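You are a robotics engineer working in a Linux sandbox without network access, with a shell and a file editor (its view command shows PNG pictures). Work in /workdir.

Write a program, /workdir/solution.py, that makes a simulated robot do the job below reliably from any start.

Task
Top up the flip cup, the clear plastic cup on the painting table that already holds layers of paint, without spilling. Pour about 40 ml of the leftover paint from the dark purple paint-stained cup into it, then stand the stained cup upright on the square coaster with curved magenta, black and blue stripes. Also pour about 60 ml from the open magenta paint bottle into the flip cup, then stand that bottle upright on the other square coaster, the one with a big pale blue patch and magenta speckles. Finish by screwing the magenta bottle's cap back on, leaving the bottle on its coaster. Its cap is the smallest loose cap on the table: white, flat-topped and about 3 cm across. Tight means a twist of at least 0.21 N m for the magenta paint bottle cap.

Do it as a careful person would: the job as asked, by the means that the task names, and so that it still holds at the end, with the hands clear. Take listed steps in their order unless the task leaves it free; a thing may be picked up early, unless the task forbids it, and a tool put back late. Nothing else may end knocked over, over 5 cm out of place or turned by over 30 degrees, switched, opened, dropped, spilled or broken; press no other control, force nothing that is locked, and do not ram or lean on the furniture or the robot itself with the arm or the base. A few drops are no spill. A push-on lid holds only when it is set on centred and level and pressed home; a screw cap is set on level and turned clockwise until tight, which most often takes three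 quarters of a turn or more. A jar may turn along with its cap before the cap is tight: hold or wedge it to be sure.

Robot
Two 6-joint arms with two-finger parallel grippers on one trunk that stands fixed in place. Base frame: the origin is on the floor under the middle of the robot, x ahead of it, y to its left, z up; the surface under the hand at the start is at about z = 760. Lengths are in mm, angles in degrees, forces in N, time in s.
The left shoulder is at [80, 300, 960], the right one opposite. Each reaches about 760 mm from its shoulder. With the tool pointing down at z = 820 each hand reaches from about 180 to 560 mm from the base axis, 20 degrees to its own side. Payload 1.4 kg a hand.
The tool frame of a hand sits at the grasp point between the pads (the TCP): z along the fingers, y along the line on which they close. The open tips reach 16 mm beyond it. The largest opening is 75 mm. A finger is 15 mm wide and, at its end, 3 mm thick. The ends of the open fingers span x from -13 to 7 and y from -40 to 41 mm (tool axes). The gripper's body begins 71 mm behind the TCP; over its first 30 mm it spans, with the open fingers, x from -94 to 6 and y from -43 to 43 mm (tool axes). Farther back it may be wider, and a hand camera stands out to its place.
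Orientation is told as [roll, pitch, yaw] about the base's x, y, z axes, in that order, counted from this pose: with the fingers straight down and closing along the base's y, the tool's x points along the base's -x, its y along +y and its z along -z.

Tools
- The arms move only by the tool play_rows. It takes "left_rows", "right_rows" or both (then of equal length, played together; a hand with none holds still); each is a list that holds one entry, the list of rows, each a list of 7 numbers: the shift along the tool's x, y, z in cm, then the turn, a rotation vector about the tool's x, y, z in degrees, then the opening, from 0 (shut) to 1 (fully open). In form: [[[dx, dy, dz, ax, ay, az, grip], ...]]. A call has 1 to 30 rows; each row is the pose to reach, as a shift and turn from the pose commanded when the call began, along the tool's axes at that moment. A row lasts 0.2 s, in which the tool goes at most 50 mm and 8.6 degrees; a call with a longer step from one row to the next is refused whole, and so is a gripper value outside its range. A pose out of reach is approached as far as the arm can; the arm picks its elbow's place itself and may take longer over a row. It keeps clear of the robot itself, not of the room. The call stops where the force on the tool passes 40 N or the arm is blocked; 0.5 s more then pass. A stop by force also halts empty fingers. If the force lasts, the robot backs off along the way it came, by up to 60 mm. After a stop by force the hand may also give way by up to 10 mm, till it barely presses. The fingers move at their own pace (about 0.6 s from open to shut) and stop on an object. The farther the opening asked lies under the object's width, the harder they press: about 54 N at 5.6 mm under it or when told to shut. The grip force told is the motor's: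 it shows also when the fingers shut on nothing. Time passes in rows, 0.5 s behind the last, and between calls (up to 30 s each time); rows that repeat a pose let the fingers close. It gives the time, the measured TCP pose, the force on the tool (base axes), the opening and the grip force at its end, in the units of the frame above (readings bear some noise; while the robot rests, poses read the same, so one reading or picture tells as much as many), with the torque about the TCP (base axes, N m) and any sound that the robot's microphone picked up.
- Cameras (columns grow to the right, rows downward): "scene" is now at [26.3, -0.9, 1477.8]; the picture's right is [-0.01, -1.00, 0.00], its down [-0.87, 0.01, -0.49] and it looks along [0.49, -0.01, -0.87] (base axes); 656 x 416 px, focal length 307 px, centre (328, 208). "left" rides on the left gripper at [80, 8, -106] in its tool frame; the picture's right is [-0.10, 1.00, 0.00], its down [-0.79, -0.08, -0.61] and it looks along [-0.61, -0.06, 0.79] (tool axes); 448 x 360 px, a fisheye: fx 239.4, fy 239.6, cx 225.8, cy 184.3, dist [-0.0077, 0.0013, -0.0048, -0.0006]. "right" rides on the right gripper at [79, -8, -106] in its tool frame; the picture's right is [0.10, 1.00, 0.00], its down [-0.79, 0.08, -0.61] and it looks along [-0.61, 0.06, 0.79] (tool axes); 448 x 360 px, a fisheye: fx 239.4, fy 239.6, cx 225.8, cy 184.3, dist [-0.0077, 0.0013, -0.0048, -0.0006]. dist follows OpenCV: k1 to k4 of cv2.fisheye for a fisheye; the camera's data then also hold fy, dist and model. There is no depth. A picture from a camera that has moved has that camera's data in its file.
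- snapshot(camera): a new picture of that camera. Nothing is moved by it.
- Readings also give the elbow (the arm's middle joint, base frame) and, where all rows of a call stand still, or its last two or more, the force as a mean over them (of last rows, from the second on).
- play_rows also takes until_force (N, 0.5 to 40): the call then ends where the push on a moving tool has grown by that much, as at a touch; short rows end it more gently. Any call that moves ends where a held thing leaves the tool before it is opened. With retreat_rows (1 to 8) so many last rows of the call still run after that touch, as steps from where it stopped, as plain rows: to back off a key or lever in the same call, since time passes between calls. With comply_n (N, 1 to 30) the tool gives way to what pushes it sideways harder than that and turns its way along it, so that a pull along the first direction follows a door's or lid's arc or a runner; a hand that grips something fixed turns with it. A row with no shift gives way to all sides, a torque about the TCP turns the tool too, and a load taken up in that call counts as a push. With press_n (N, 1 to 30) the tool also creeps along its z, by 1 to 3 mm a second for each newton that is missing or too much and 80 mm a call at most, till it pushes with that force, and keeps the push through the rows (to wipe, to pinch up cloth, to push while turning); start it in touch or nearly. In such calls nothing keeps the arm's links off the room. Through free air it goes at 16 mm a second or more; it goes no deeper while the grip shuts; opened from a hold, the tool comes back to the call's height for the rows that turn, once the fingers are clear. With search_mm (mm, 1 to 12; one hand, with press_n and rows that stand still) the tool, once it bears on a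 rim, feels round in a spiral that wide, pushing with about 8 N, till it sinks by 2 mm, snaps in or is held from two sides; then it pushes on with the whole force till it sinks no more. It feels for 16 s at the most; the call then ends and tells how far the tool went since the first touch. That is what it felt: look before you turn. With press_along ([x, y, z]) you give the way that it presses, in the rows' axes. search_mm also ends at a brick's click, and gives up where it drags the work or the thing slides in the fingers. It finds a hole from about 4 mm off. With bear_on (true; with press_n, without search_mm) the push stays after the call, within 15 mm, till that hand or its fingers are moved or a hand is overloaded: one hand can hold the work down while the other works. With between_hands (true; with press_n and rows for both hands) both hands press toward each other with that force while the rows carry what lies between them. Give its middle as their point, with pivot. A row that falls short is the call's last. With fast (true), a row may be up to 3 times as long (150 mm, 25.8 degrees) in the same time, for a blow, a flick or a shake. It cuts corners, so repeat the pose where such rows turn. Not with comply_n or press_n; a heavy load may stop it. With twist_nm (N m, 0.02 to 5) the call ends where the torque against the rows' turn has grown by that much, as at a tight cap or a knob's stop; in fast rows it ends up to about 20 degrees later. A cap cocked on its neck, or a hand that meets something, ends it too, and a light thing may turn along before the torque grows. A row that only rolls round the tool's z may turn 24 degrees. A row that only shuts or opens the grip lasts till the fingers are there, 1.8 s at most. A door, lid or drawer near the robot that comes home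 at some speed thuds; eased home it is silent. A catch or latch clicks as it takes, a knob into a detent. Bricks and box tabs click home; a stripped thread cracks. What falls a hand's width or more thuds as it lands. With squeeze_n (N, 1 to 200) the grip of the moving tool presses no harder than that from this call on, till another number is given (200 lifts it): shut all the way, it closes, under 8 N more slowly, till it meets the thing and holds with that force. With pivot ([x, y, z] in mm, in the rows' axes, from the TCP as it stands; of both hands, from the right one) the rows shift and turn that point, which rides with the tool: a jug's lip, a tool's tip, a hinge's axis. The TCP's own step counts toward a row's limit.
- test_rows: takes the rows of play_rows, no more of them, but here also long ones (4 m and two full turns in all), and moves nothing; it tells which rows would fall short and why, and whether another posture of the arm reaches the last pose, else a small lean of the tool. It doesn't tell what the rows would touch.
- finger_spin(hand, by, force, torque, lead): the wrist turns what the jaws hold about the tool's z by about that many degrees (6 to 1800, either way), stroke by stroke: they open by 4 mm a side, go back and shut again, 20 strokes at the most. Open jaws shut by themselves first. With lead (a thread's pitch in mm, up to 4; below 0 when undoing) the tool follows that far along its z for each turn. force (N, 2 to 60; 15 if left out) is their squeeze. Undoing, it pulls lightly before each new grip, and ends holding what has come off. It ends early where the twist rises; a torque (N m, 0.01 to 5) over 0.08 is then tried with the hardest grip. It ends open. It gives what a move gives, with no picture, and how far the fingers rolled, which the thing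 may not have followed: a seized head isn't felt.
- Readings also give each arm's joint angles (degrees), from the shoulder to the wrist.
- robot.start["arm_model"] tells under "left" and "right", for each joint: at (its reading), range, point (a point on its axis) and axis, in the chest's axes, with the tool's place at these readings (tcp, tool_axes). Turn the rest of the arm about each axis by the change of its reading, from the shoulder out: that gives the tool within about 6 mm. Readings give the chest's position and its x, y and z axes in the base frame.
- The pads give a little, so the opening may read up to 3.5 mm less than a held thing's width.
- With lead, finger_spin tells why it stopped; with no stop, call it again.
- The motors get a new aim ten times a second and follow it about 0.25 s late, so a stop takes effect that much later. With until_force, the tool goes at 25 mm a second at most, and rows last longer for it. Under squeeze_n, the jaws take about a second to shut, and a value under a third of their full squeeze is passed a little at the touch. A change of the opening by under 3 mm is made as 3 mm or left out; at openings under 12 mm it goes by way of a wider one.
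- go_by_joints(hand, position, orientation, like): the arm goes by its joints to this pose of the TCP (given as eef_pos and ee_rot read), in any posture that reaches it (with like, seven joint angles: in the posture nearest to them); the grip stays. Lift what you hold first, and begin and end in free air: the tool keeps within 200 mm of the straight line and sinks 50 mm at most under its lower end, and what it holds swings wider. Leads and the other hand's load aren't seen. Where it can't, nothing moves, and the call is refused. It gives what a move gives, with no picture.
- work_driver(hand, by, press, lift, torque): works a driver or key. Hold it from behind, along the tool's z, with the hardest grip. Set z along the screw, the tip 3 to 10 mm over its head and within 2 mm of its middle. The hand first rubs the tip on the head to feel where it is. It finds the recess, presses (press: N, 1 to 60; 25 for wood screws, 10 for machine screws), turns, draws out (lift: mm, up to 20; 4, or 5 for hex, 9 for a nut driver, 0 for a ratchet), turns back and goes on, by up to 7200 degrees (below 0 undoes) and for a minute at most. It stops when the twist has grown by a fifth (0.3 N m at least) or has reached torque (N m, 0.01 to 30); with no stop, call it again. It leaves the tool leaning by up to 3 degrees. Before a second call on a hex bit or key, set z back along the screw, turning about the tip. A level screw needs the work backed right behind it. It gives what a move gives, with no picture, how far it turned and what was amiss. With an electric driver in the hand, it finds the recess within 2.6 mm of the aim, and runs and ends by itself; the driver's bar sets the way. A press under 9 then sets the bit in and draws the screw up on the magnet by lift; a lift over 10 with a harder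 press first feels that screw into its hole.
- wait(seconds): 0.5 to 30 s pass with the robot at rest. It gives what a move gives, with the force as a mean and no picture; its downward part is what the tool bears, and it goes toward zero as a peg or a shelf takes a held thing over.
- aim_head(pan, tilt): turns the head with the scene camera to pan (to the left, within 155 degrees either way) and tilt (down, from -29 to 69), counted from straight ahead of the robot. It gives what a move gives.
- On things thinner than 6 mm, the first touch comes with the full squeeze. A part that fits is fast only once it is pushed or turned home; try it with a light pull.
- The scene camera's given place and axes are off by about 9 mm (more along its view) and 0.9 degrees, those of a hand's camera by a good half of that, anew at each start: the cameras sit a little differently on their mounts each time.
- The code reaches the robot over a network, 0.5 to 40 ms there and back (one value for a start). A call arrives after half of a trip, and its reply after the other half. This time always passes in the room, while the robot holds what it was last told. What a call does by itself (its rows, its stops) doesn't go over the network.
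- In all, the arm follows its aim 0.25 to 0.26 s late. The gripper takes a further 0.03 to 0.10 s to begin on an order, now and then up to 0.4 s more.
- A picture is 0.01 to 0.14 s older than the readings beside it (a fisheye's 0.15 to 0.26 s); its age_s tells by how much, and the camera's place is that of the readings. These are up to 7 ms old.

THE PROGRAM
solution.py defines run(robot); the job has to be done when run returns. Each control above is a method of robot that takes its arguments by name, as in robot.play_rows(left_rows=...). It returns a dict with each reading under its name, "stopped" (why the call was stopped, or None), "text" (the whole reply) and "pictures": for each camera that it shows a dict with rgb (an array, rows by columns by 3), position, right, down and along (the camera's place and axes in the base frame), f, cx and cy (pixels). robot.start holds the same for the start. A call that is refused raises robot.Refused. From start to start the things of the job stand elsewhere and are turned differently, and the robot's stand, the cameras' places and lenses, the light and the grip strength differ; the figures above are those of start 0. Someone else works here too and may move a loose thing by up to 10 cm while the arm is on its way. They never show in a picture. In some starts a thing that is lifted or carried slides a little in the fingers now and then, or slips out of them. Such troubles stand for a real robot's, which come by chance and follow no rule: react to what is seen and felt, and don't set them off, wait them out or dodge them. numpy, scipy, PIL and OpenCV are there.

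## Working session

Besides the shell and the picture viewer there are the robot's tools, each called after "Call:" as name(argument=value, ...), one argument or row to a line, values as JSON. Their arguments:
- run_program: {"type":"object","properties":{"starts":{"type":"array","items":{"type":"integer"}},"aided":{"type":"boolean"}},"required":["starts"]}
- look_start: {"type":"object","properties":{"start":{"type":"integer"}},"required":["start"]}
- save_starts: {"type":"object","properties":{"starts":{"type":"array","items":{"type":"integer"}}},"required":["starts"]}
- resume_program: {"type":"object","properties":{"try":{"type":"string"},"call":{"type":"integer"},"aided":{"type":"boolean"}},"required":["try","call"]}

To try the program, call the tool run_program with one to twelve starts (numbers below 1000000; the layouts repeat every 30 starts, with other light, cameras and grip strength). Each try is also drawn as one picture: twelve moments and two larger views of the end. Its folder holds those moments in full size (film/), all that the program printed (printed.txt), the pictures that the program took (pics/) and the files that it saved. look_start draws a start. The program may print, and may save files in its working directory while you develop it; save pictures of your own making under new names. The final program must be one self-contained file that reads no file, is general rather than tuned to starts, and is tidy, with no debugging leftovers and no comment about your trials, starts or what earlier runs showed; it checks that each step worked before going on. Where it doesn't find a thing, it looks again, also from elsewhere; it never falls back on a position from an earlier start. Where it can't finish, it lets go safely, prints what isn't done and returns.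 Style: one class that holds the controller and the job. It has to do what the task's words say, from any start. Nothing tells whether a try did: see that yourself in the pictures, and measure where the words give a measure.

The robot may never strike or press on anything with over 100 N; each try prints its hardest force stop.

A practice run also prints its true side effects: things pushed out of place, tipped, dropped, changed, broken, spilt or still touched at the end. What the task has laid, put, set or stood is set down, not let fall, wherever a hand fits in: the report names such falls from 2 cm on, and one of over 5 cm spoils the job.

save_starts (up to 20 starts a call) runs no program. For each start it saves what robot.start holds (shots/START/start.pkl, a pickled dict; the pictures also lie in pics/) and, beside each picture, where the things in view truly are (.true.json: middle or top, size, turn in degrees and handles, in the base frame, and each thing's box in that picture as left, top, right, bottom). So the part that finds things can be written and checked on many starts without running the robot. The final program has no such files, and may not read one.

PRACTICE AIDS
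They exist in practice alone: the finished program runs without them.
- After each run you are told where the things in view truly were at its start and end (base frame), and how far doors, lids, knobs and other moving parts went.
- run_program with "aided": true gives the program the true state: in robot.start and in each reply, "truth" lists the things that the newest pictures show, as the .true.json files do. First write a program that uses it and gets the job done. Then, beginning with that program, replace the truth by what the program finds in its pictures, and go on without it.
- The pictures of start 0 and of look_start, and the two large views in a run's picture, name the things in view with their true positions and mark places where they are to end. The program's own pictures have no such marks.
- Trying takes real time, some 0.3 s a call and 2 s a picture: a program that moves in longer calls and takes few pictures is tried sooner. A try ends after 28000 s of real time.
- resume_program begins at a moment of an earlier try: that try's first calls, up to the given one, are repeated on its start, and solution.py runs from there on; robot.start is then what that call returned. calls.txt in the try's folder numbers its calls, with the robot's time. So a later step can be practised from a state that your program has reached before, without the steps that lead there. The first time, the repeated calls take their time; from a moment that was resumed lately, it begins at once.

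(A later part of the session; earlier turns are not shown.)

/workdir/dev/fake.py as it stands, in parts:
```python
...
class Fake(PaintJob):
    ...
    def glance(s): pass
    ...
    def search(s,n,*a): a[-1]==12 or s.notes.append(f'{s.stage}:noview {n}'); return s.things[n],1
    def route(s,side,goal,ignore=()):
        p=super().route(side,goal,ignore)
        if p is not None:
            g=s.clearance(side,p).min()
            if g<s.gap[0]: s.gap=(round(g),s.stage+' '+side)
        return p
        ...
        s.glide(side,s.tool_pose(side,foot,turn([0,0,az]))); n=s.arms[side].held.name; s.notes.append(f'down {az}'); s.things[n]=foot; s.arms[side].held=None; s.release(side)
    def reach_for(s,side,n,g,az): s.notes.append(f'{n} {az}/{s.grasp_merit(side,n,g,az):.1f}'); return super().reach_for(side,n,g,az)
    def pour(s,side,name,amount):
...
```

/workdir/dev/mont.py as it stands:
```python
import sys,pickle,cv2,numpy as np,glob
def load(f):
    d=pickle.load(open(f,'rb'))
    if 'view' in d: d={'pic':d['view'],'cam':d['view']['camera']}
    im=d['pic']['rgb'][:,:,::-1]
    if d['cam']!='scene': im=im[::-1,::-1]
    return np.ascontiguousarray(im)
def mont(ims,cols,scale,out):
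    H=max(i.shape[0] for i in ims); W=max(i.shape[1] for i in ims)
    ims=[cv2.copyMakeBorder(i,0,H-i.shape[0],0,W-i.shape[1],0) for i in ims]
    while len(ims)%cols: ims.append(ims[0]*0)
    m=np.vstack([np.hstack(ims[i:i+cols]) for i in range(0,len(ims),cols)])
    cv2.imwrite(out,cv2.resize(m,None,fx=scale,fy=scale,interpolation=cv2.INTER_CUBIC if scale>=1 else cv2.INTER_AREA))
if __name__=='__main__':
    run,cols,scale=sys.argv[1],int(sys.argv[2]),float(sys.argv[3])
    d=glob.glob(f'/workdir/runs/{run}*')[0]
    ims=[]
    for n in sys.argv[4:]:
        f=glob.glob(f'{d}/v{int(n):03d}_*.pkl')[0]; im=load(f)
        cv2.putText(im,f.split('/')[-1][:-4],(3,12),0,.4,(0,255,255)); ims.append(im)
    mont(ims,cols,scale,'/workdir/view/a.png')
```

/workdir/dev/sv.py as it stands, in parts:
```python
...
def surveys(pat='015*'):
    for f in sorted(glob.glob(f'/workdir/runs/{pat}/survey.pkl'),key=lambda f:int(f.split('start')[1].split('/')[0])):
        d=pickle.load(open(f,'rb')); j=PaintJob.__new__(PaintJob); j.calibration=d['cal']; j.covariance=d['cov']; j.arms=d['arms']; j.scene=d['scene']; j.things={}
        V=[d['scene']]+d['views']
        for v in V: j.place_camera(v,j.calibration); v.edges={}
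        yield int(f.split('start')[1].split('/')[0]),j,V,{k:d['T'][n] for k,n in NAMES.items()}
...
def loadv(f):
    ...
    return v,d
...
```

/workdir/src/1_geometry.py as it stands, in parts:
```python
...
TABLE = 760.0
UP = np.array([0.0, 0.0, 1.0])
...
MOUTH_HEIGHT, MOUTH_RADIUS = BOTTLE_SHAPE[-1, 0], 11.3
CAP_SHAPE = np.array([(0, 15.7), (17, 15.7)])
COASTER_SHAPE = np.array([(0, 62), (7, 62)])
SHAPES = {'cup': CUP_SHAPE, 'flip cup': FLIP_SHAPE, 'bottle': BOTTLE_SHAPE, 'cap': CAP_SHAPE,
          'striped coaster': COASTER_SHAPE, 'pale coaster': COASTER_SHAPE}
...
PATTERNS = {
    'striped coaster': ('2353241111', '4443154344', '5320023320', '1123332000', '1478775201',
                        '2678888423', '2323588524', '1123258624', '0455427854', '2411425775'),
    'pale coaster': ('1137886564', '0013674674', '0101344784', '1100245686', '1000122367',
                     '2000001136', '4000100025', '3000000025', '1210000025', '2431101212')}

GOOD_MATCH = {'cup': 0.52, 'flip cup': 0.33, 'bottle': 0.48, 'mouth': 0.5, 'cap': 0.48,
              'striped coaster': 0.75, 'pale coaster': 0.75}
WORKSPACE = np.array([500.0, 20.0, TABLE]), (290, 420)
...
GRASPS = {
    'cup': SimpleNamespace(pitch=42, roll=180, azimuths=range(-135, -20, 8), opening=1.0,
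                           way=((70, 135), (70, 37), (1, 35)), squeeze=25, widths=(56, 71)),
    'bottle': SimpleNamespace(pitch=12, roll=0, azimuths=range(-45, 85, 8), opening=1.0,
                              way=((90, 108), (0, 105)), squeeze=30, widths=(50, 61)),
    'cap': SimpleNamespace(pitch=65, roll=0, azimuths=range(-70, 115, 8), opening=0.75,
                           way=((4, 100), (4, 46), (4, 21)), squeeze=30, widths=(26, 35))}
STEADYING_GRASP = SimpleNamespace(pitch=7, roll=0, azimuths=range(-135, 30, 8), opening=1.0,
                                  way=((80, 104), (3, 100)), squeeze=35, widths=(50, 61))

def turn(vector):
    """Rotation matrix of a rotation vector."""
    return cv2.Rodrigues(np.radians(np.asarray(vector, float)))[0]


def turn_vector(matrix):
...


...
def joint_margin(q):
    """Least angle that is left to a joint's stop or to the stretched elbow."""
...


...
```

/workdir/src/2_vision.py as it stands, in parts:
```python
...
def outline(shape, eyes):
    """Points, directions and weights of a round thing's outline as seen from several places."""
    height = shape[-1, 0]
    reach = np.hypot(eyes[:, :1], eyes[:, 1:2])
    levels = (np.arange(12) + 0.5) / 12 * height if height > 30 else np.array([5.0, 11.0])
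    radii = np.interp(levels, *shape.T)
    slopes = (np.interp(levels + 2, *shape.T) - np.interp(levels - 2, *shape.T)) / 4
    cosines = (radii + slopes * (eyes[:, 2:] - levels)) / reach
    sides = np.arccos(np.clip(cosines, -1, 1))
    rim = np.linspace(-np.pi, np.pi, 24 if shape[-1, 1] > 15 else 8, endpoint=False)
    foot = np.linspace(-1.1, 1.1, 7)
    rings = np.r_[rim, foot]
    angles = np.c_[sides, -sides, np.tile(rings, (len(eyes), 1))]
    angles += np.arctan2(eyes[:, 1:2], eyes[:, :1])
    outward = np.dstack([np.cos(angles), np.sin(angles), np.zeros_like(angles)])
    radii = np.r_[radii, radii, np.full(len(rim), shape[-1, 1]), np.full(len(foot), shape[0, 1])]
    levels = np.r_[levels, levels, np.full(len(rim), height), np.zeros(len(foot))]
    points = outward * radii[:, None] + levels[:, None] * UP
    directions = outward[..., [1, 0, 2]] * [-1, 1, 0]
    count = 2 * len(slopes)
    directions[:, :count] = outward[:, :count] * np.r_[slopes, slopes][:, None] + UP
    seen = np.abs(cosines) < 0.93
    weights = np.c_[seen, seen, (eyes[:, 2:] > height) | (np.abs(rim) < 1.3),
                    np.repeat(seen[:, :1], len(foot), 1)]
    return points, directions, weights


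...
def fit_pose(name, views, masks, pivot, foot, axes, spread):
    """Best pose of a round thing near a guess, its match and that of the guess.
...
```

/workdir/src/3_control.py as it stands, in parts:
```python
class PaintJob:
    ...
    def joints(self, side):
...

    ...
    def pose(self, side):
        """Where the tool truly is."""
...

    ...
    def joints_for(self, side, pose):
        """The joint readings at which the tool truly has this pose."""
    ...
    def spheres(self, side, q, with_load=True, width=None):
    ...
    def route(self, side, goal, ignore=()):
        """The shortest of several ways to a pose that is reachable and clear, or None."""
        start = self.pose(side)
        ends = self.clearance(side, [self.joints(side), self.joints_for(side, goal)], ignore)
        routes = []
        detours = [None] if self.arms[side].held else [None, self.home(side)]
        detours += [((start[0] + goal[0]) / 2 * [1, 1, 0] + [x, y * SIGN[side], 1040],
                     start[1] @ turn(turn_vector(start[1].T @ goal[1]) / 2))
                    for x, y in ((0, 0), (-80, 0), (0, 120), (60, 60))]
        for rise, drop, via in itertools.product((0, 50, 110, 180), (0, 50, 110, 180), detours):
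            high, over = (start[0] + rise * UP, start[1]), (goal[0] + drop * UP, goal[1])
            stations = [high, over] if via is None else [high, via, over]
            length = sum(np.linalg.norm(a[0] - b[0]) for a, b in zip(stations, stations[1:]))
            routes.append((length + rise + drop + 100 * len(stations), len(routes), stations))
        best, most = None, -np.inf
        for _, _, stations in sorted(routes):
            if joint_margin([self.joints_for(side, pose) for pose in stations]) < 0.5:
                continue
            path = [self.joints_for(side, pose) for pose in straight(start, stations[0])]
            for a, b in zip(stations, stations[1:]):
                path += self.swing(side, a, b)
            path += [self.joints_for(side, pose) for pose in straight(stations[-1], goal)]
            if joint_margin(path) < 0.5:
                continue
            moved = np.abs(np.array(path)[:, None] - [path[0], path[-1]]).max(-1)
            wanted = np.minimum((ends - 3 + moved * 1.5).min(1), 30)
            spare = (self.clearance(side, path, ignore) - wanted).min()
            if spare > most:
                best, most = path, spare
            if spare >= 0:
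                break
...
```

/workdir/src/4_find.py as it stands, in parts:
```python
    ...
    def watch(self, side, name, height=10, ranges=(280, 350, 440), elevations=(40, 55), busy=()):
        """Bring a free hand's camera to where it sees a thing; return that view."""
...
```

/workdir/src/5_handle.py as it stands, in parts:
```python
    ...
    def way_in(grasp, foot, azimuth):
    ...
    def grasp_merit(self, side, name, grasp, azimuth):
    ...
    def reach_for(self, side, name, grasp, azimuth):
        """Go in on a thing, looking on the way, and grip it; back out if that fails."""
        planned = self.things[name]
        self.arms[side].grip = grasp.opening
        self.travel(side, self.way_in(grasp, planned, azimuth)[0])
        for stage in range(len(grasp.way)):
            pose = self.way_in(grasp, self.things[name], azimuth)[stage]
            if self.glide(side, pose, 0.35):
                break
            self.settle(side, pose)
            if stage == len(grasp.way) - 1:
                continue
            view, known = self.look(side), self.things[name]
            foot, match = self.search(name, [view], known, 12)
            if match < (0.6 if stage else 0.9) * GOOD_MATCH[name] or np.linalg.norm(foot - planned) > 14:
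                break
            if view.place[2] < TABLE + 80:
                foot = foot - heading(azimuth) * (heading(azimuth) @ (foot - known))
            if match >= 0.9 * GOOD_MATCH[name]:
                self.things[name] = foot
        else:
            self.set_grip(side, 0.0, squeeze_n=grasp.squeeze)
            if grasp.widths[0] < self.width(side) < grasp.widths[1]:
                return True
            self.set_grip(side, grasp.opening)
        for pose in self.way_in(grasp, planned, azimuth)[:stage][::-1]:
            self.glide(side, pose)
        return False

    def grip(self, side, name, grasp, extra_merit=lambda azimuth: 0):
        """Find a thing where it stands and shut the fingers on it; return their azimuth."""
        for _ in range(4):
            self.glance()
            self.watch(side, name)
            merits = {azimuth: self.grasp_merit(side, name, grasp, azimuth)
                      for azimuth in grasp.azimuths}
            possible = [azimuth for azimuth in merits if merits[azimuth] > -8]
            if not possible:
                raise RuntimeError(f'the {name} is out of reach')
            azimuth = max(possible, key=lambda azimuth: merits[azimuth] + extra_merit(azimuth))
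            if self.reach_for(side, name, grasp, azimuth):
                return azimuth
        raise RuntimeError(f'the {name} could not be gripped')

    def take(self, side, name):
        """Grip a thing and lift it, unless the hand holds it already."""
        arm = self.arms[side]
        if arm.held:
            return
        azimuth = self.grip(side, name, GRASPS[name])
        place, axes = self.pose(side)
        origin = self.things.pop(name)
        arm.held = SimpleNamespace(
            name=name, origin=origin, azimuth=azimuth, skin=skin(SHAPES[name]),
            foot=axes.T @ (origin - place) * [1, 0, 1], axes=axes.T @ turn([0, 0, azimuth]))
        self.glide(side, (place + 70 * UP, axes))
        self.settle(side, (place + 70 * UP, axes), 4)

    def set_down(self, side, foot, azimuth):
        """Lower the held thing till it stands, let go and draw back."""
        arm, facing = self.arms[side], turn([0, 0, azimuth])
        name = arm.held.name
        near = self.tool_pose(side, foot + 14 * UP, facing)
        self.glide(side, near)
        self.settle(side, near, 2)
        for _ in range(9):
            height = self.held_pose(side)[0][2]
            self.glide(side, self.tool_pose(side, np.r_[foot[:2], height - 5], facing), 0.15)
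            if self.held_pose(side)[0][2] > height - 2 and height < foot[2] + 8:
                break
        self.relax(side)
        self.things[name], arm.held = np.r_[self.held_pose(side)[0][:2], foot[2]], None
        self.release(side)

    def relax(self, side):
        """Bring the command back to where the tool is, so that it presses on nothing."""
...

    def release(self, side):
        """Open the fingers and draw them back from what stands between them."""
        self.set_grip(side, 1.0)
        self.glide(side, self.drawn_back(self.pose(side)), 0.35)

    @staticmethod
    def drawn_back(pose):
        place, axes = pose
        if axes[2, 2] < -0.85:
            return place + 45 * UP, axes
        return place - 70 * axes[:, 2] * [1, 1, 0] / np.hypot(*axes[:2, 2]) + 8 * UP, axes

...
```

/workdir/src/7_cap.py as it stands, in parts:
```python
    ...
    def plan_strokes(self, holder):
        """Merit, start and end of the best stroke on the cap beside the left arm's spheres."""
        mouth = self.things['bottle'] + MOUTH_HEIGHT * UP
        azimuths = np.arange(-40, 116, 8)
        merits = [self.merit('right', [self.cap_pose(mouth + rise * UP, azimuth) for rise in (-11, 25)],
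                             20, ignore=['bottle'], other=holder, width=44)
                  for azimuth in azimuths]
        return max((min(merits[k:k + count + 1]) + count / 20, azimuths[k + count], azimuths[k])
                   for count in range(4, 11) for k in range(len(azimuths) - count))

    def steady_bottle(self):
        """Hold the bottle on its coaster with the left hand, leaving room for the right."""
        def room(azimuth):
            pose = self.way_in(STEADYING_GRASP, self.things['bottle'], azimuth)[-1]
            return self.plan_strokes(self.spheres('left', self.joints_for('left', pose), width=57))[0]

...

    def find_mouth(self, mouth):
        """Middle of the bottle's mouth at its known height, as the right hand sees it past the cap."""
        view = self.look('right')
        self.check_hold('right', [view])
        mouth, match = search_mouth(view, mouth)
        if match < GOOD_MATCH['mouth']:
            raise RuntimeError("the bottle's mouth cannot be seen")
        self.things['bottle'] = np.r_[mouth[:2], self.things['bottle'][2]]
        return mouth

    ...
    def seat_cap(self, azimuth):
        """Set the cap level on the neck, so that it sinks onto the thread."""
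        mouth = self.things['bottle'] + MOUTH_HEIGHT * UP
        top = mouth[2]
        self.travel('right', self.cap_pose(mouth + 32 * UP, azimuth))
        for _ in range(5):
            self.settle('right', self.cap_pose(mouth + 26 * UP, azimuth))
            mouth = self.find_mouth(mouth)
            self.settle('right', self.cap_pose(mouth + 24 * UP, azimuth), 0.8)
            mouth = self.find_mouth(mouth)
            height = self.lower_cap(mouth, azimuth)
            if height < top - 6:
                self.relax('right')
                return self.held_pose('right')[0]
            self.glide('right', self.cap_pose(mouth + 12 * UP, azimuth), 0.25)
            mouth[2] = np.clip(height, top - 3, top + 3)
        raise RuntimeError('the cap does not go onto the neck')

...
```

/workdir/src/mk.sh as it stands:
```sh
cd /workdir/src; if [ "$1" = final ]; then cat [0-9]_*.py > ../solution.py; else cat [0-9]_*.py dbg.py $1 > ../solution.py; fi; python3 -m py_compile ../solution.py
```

```bash
cd /workdir/dev; export OMP_NUM_THREADS=1; sed -i 's/24 if shape\[-1, 1\] > 15 else 8/24 if shape[-1, 1] > 13 else 8/' ../src/2_vision.py; cat > t38.py <<'E'
from sv import *
for shp in ([(0,15.7),(17,15.7)],[(0,15.7),(15.5,15.7),(17,15.0)],[(0,15.7),(15.5,15.7),(17,14.5)],[(0,15.9),(15.5,15.7),(17.5,15)],[(0,15.5),(15.5,15.5),(16.5,14.8)]):
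  SHAPES['cap']=np.array(shp); R=[]
  for s,n in ((0,98),(1,105),(3,117),(2,106),(0,99),(1,106),(2,107),(3,118)):
    v,d=loadv(glob.glob(f'../runs/019_start{s}/v{n:03d}*')[0]); h,(p,a),w=d['held']['right']
    sp=np.zeros((4,6)); sp[0,:3]=2*a[:,0]; sp[1,:3]=2*a[:,2]; sp[2,3:]=2.5*a[:,1]; sp[3,:3]=.7*a[:,1]
    f,A,m1,m0=fit_pose('cap',[v],[np.ones_like(v.open)],p,p+a@h.foot,a@h.axes,sp)
    R.append(np.r_[(f-p-a@h.foot)@a@h.axes,m1*10,m0*10,turn_vector(A@(a@h.axes).T)@a[:,1]])
  R=np.array(R); print(shp,R.mean(0),R.std(0),R[:,-1])
E
python3 t38.py; grep -h -A3 'reach_for left cup' ../runs/01[789]*/log.txt | grep search; grep -h -A9 'reach_for right cap' ../runs/019*/log.txt | grep search
```

```text
[(0, 15.7), (17, 15.7)] [ 0.6  0.4 -0.4  5.7  4.9  2.1] [0.7 0.2 0.5 0.7 1.  0.9] [2.9 2.3 2.8 0.9 3.  2.1 0.5 2.3]
[(0, 15.7), (15.5, 15.7), (17, 15.0)] [-0.1  0.3  0.3  5.7  5.2  0.9] [0.8 0.2 0.5 0.8 1.  1. ] [ 2.   1.1  1.7 -0.4  2.1  0.9 -0.7  0.9]
[(0, 15.7), (15.5, 15.7), (17, 14.5)] [-0.3  0.3  0.6  5.6  5.2 -0.3] [0.6 0.2 0.4 0.9 1.  0.9] [ 1.   0.   0.5 -1.6 -0.2 -0.5 -1.7  0. ]
[(0, 15.9), (15.5, 15.7), (17.5, 15)] [ 0.7  0.3 -0.6  5.7  5.3  0.6] [0.8 0.3 0.5 0.9 0.9 1. ] [ 2.   0.8  1.3 -0.8  1.6  0.5 -0.9  0.7]
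[(0, 15.5), (15.5, 15.5), (16.5, 14.8)] [-1.3  0.2  1.4  5.7  4.8  0.9] [0.6 0.2 0.5 0.8 1.1 1. ] [ 1.8  1.1  1.8 -0.6  1.7  0.9 -0.8  1.1]
[40 76] search cup [11] 15 [-1.  -1.7] 0.8
[42 84] search cup [11] 15 [-0.2 -0.1] 0.71
[41 82] search cup [11] 15 [-1.  -0.2] 0.75
[40 77] search cup [11] 15 [-0.9 -1.4] 0.75
[41 82] search cup [11] 15 [-0.5 -1.6] 0.79
[42 82] search cup [11] 15 [-1.7 -1. ] 0.72
[44 82] search cup [11] 15 [-0.3 -1.6] 0.76
[41 80] search cup [11] 15 [-0.6 -1.5] 0.76
[260 329] search cap [92] 15 [-1.1 -1.1] 0.63
[263 332] search cap [93] 15 [-1.3 -0.8] 0.5
[265 334] search cap [93, 94] 15 [-1.8 -0.6] 0.44
[265 334] search cap [93, 94] 135 [-102.3  -55.1] 0.5
[272 339] search cap [99] 15 [-1.  -0.5] 0.69
[279 346] search cap [100] 15 [-1.5 -1. ] 0.53
[281 347] search cap [100, 101] 15 [-1.5 -0.8] 0.43
[281 347] search cap [100, 101] 135 [-101.5  -53.8] 0.49
[268 327] search cap [94] 15 [ 0.  -0.9] 0.67
[271 331] search cap [95] 15 [ 0.3 -0.9] 0.48
[273 332] search cap [95, 96] 15 [ 0.3 -0.9] 0.41
[273 332] search cap [95, 96] 135 [-99.  -53.7] 0.56
[276 336] search striped coaster [97] 10 [-11.9   2.5] 0.43
[286 349] search cap [100] 15 [-0.4 -0.9] 0.68
[289 353] search cap [101] 15 [-0.7 -1.2] 0.47
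[291 354] search cap [101, 102] 15 [-0.4 -1.2] 0.47
[291 354] search cap [101, 102] 135 [-99.2 -52.7] 0.5
[278 345] search cap [99] 15 [-0.4 -0.5] 0.58
[282 349] search cap [100] 15 [ 0.1 -0.5] 0.41
[284 351] search cap [100, 101] 15 [ 0.1 -0.5] 0.41
[284 351] search cap [100, 101] 135 [-99.1 -53.6] 0.49
[287 354] search striped coaster [102] 10 [-5.1  0.7] 0.51
[297 368] search cap [105] 15 [ 0.4 -0.6] 0.58
[300 372] search cap [106] 15 [ 0.4 -0.4] 0.48
[302 374] search cap [106, 107] 15 [ 0.4 -0.4] 0.43
[302 374] search cap [106, 107] 135 [-99.3 -53.6] 0.56
[305 377] search striped coaster [108] 10 [-5.1  0.7] 0.51
[316 392] search cap [111] 15 [-0.1 -0.4] 0.6
[322 398] search cap [112] 15 [-0.4 -0.6] 0.45
[324 400] search cap [112, 113] 15 [-0.4 -0.6] 0.45
[324 400] search cap [112, 113] 135 [-99.1 -53.4] 0.48
```

```bash
cd /workdir/src; cat > ../dev/sub.py <<'E'
def sub(f,a,b):
    f='/workdir/src/'+f; s=open(f).read(); assert s.count(a)==1,(f,s.count(a),a); open(f,'w').write(s.replace(a,b))
def between(f,a,b,new):
    f='/workdir/src/'+f; s=open(f).read(); i=s.index(a); k=s.index(b,i) if b else len(s); open(f,'w').write(s[:i]+new+s[k:])
E
cd ../dev; python3 - <<'E'
from sub import *
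sub('1_geometry.py',"CAP_SHAPE = np.array([(0, 15.7), (17, 15.7)])","CAP_SHAPE = np.array([(0, 15.7), (15.5, 15.7), (17, 14.7)])")
sub('1_geometry.py',"'mouth': 0.5","'mouth': 0.8")
between('1_geometry.py','STEADYING_GRASP =','\n\n\ndef turn(','''STEADYING_GRASPS = [
    SimpleNamespace(pitch=pitch, roll=roll, azimuths=range(-135, 30, 6), opening=1.0,
                    way=((56, height + 4), (3, height)), squeeze=35, widths=(50, 61))
    for pitch, roll, height in ((12, 180, 100), (7, 0, 100), (12, 0, 100), (20, 0, 62))]''')
sub('5_handle.py',"if view.place[2] < TABLE + 80:","if name == 'bottle':")
between('5_handle.py','    def grip(','    def take(','''    def grip(self, side, name, grasps, extra_merit=lambda pose: 0):
        """Find a thing where it stands and shut the fingers on it; return their azimuth."""
        for _ in range(4):
            self.glance()
            self.watch(side, name)
            choices = [(self.grasp_merit(side, name, grasp, azimuth), grasp, azimuth)
                       for grasp in grasps for azimuth in grasp.azimuths]
            choices = [(merit + extra_merit(self.way_in(grasp, self.things[name], azimuth)[-1]),
                        grasp, azimuth) for merit, grasp, azimuth in choices if merit > -8]
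            for _, grasp, azimuth in sorted(choices, key=lambda choice: -choice[0])[:8]:
                if self.route(side, self.way_in(grasp, self.things[name], azimuth)[0]) is not None:
                    break
            else:
                raise RuntimeError(f'the {name} is out of reach')
            if self.reach_for(side, name, grasp, azimuth):
                return azimuth
        raise RuntimeError(f'the {name} could not be gripped')

''')
sub('5_handle.py',"self.grip(side, name, GRASPS[name])","self.grip(side, name, [GRASPS[name]])")
between('7_cap.py','        def room(','    def find_mouth','''        def room(pose):
            return self.plan_strokes(self.spheres('left', self.joints_for('left', pose), width=57))[0]

        if self.arms['left'].grip > 0:
            self.grip('left', 'bottle', STEADYING_GRASPS, room)
            self.relax('left')

''')
sub('7_cap.py',"mouth + 32 * UP","mouth + 36 * UP")
sub('7_cap.py',"mouth + 26 * UP","mouth + 34 * UP")
sub('7_cap.py',"mouth + 24 * UP","mouth + 27 * UP")
sub('7_cap.py',"for rise in (-11, 25)","for rise in (-13, 34)")
E
export OMP_NUM_THREADS=1; sed -i "s/s.notes.append(f'{n} {az}\//s.notes.append(f'{n} p{g.pitch} {az}\//" fake.py; time python3 fake.py '[(i,0,0) for i in range(20)]' | sed 's/cup p.*down [-0-9]* | cap/ cap/'; cat > t40.py <<'E'
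from sv import *
E=[]
for s,j,V,T in surveys():
    for v in V: v.level=58
    some=[V[0]]+V[1:][1::2]
    j.things={k:j.search(k,some,np.r_[T[k]['centre'][:2],760.],20)[0] for k in ('cup','bottle','flip cup')}
    j.things.update({k:np.r_[T[k]['centre'][:2],760.] for k in PATTERNS})
    f,m=j.search('cap',some,*WORKSPACE)
    E.append(np.r_[(f-T['cap']['centre']-j.things['cup']+T['cup']['centre'])[:2],m*10])
print(np.array(E).T)
E
python3 t40.py
```

```text
(0, 0, 0) gap(24, 'p1 left')  cap p65 18/0.8 | bottle p12 -105/0.8 | stroke 72,0/1.3 5s
(1, 0, 0) gap(24, 'p1 left')  cap p65 18/0.8 | bottle p12 -111/0.6 | stroke 88,8/1.5 | cap:limit-2 | FAIL cap the left hand has no clear way L[] 4s
(2, 0, 0) gap(9, 'cap left')  cap p65 18/0.8 | bottle p12 -117/0.3 | stroke 104,24/1.5 | cap:limit-1 | FAIL cap the left hand has no clear way L[] 5s
(3, 0, 0) gap(24, 'p1 left')  cap p65 18/0.8 | bottle p12 -117/0.8 | stroke 104,24/1.5 4s
(4, 0, 0) gap(7, 'cap right')  cap p65 18/0.8 | bottle p7 9/0.7 | stroke 88,8/0.8 4s
(5, 0, 0) gap(24, 'p1 left')  cap p65 18/0.8 | bottle p12 -117/0.8 | stroke 112,32/1.5 5s
(6, 0, 0) gap(-3, 'p2 right')  cap p65 18/0.8 | bottle p7 9/0.8 | stroke 88,8/0.8 6s
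(7, 0, 0) gap(24, 'p1 left')  cap p65 18/0.8 | bottle p12 -111/0.6 | stroke 80,0/1.5 4s
(8, 0, 0) gap(-2, 'p2 right')  cap p65 82/0.7 | bottle p7 -51/0.9 | stroke 56,-24/0.8 6s
(9, 0, 0) gap(-3, 'p2 right')  cap p65 90/0.7 | bottle p7 -27/0.9 | stroke 72,-8/0.8 6s
(10, 0, 0) gap(24, 'p1 left')  cap p65 18/0.8 | bottle p12 -111/0.8 | stroke 104,24/1.5 4s
(11, 0, 0) gap(6, 'cap right')  cap p65 18/0.7 | bottle p7 -45/0.9 | stroke 96,16/0.8 6s
(12, 0, 0) gap(-2, 'p2 right')  cap p65 18/0.8 | bottle p7 9/0.8 | stroke 88,8/0.8 6s
(13, 0, 0) gap(24, 'p1 left')  cap p65 18/0.8 | bottle p12 -111/0.7 | stroke 96,16/1.5 5s
(14, 0, 0) gap(3, 'cap left')  cap p65 26/0.7 | bottle p20 -21/0.4 | stroke 0,-40/0.5 5s
(15, 0, 0) gap(22, 'cap left')  cap p65 18/0.8 | bottle p12 -111/0.6 | stroke 104,24/1.5 4s
(16, 0, 0) gap(16, 'cap left')  cap p65 18/0.8 | bottle p12 -111/0.5 | stroke 104,24/1.5 | FAIL cap the left hand has no clear way L[] 4s
(17, 0, 0) gap(11, 'p2 right')  cap p65 18/0.8 | bottle p12 -111/0.8 | stroke 88,8/1.5 4s
(18, 0, 0) gap(14, 'cap right')  cap p65 18/0.8 | bottle p7 -99/0.6 | stroke 112,40/1.0 6s
(19, 0, 0) gap(-12, 'cap left')  cap p65 18/0.8 | bottle p12 -117/0.2 | stroke 104,24/1.5 5s
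[[-1.4 -0.4 -0.8 -1.8 -0.3 -2.2 -2.8  1.4  1.3  1.8  0.   2.8]
 [-1.2 -1.1 -3.3 -0.1  0.4 -0.1  0.8  1.4 -1.6  1.2 -3.3 -1.2]
 [ 5.7  5.2  5.4  5.5  4.6  6.2  4.9  6.   3.7  6.2  6.4  4.6]]
real	0m49.673s
user	1m37.134s
sys	0m1.165s
```

```bash
cd /workdir/dev; export OMP_NUM_THREADS=1; python3 - <<'E'
from sub import *
sub('5_handle.py','''    def release(self, side):''','''    def release(self, side, distance=70):''')
sub('5_handle.py','''self.drawn_back(self.pose(side)), 0.35)''','''self.drawn_back(self.pose(side), distance), 0.35)''')
sub('5_handle.py','''def drawn_back(pose):''','''def drawn_back(pose, distance=70):''')
sub('5_handle.py','''return place - 70 * axes[:, 2] * [1, 1, 0] / np.hypot(*axes[:2, 2]) + 8 * UP, axes''','''return place - distance * axes[:, 2] * [1, 1, 0] / np.hypot(*axes[:2, 2]) + 6 * UP, axes''')
sub('7_cap.py','''            self.release(side)''','''            self.release(side, 52)''')
sub('3_control.py','''        routes = []
''','''        routes, least = [], min(0.5, joint_margin(self.joints(side)) - 0.5)
''')
sub('3_control.py','''for pose in stations]) < 0.5:''','''for pose in stations]) < least:''')
sub('3_control.py','''joint_margin(path) < 0.5:''','''joint_margin(path) < least:''')
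E
python3 fake.py '[(i,0,0) for i in (1,2,16,19)]' | sed 's/cup p.*down [-0-9]* | cap/ cap/'; sed 's/^E=\[\]/E=[]; SHAPES["cap"]=np.array([(0,15.7),(17,15.7)])/' t40.py > t41.py; python3 t41.py; sh ../src/mk.sh
```

```text
(1, 0, 0) gap(24, 'p1 left')  cap p65 18/0.8 | bottle p12 -111/0.6 | stroke 88,8/1.5 5s
(2, 0, 0) gap(9, 'cap left')  cap p65 18/0.8 | bottle p12 -117/0.3 | stroke 104,24/1.5 6s
(16, 0, 0) gap(13, 'cap left')  cap p65 18/0.8 | bottle p12 -111/0.5 | stroke 104,24/1.5 4s
(19, 0, 0) gap(-1, 'cap left')  cap p65 18/0.8 | bottle p12 -117/0.2 | stroke 104,24/1.5 5s
[[-1.4 -0.4 -0.5 -1.5 -0.3 -2.  -2.5  1.6  2.   1.7  0.   3.8]
 [-1.2 -1.1 -3.6 -0.1  0.4 -0.1  1.   1.4 -1.2  1.4 -3.1 -1.4]
 [ 5.7  5.1  5.2  5.3  4.5  6.   4.8  5.9  3.7  6.1  6.3  4.4]]
```

Call:
run_program(
  starts=[0,2,4,6],
  aided=true,
)

```text
start 0: the program ran to its end; ended at 506 s after 384 calls; force stops 0; side effects: none; picture: runs/020_start0/film.png
truly, at the start (base frame, mm): paint stained cup middle [477.0, 259.0, 822.0], turned 174.0 degrees; flip cup middle [590.0, -34.0, 822.0], turned -175.0 degrees; magenta and black coaster middle [327.0, 208.0, 763.0], turned 76.0 degrees; magenta paint bottle middle [579.0, -152.0, 845.0], turned 139.0 degrees; pale blue and magenta coaster middle [441.0, -2.0, 763.0], turned -65.0 degrees; magenta paint bottle cap middle [420.0, -110.0, 768.0], turned -90.0 degrees; toothpick middle [677.0, 255.0, 761.0], turned -66.0 degrees; purple coated stir stick middle [700.0, -350.0, 761.0], turned -4.0 degrees; clean stir stick middle [696.0, -380.0, 761.0], turned -1.0 degrees; clean stir stick middle [692.0, -410.0, 761.0], turned 2.0 degrees; plastic riser middle [718.0, 476.0, 791.0], turned -90.0 degrees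; orange stained stir stick middle [668.0, 56.0, 761.0], turned -85.0 degrees; plastic riser middle [739.0, 44.0, 791.0], turned -90.0 degrees
truly, at the end (base frame, mm): paint stained cup middle [327.0, 215.0, 829.0], turned 177.0 degrees; flip cup middle [590.0, -34.0, 822.0], turned -175.0 degrees; magenta and black coaster middle [327.0, 207.0, 763.0], turned 76.0 degrees; magenta paint bottle middle [440.0, 2.0, 852.0], turned 107.0 degrees; pale blue and magenta coaster middle [441.0, -2.0, 763.0], turned -65.0 degrees; magenta paint bottle cap middle [440.0, 2.0, 932.0], turned 68.0 degrees; clean stir stick middle [696.0, -380.0, 761.0], turned -1.0 degrees; clean stir stick middle [692.0, -410.0, 761.0], turned 2.0 degrees; purple coated stir stick middle [700.0, -350.0, 761.0], turned -4.0 degrees
truly, parts that move: kitchen scale tare button slides from 0 (shut) to 2 (open) mm: -0 at the start, -0 to -0 on the way, -0 at the end
The job is done.

start 2: the program ran to its end; ended at 504 s after 388 calls; force stops 0; side effects: none; picture: runs/020_start2/film.png
truly, at the start (base frame, mm): paint stained cup middle [469.0, 148.0, 822.0], turned 106.0 degrees; flip cup middle [529.0, -70.0, 822.0], turned 17.0 degrees; magenta and black coaster middle [315.0, 115.0, 763.0], turned 86.0 degrees; magenta paint bottle middle [440.0, -270.0, 845.0], turned 177.0 degrees; pale blue and magenta coaster middle [369.0, -34.0, 763.0], turned -51.0 degrees; magenta paint bottle cap middle [370.0, -210.0, 768.0], turned -90.0 degrees; plastic riser middle [668.0, 376.0, 791.0], turned -90.0 degrees; purple coated stir stick middle [650.0, -450.0, 761.0], turned -4.0 degrees; clean stir stick middle [646.0, -480.0, 761.0], turned -1.0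 degrees; clean stir stick middle [642.0, -510.0, 761.0], turned 2.0 degrees; orange stained stir stick middle [618.0, -44.0, 761.0], turned -85.0 degrees
truly, at the end (base frame, mm): paint stained cup middle [313.0, 126.0, 829.0], turned 104.0 degrees; flip cup middle [529.0, -70.0, 822.0], turned 17.0 degrees; magenta and black coaster middle [315.0, 115.0, 763.0], turned 86.0 degrees; magenta paint bottle middle [369.0, -32.0, 852.0], turned -151.0 degrees; pale blue and magenta coaster middle [369.0, -34.0, 763.0], turned -51.0 degrees; magenta paint bottle cap middle [369.0, -32.0, 932.0], turned 92.0 degrees; plastic riser middle [668.0, 376.0, 791.0], turned -90.0 degrees; purple coated stir stick middle [650.0, -450.0, 761.0], turned -4.0 degrees; clean stir stick middle [646.0, -480.0, 761.0], turned -1.0 degrees; clean stir stick middle [642.0, -510.0, 761.0], turned 2.0 degrees
The job is done.

start 4: the program ran to its end; ended at 573 s after 473 calls; force stops 0; side effects: none; picture: runs/020_start4/film.png
truly, at the start (base frame, mm): paint stained cup middle [565.0, 228.0, 822.0], turned 94.0 degrees; flip cup middle [634.0, 45.0, 822.0], turned 94.0 degrees; magenta and black coaster middle [403.0, 173.0, 763.0], turned 149.0 degrees; magenta paint bottle middle [624.0, -224.0, 845.0], turned -123.0 degrees; pale blue and magenta coaster middle [434.0, 15.0, 763.0], turned -169.0 degrees; magenta paint bottle cap middle [470.0, -160.0, 768.0], turned -90.0 degrees; purple coated stir stick middle [750.0, -400.0, 761.0], turned -4.0 degrees; clean stir stick middle [746.0, -430.0, 761.0], turned -1.0 degrees; clean stir stick middle [742.0, -460.0, 761.0], turned 2.0 degrees; plastic riser middle [768.0, 426.0, 791.0],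 turned -90.0 degrees
truly, at the end (base frame, mm): paint stained cup middle [401.0, 166.0, 829.0], turned 77.0 degrees; flip cup middle [634.0, 45.0, 822.0], turned 94.0 degrees; magenta and black coaster middle [403.0, 173.0, 763.0], turned 149.0 degrees; magenta paint bottle middle [432.0, 20.0, 852.0], turned -55.0 degrees; pale blue and magenta coaster middle [434.0, 15.0, 763.0], turned -169.0 degrees; magenta paint bottle cap middle [432.0, 20.0, 932.0], turned 83.0 degrees
The job is done.

start 6: the program ran to its end; ended at 496 s after 363 calls; force stops 0; side effects: none; picture: runs/020_start6/film.png
truly, at the start (base frame, mm): paint stained cup middle [528.0, 149.0, 822.0], turned 43.0 degrees; flip cup middle [585.0, -68.0, 822.0], turned 120.0 degrees; magenta and black coaster middle [390.0, 151.0, 763.0], turned 107.0 degrees; magenta paint bottle middle [634.0, -193.0, 845.0], turned -77.0 degrees; pale blue and magenta coaster middle [442.0, -26.0, 763.0], turned -170.0 degrees; magenta paint bottle cap middle [420.0, -210.0, 768.0], turned -90.0 degrees; plastic riser middle [718.0, 376.0, 791.0], turned -90.0 degrees; purple coated stir stick middle [700.0, -450.0, 761.0], turned -4.0 degrees; clean stir stick middle [696.0, -480.0, 761.0], turned -1.0 degrees; clean stir stick middle [692.0, -510.0, 761.0], turned 2.0 degrees; orange stained stir stick middle [668.0, -44.0, 761.0], turned -85.0 degrees; plastic riser middle [739.0, -56.0, 791.0], turned -90.0 degrees
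truly, at the end (base frame, mm): paint stained cup middle [390.0, 150.0, 829.0], turned 44.0 degrees; flip cup middle [585.0, -68.0, 822.0], turned 120.0 degrees; magenta and black coaster middle [390.0, 151.0, 763.0], turned 107.0 degrees; magenta paint bottle middle [444.0, -26.0, 852.0], turned -78.0 degrees; pale blue and magenta coaster middle [442.0, -26.0, 763.0], turned -170.0 degrees; magenta paint bottle cap middle [444.0, -26.0, 932.0], turned 67.0 degrees; plastic riser middle [718.0, 376.0, 791.0], turned -90.0 degrees
The job is done.
```

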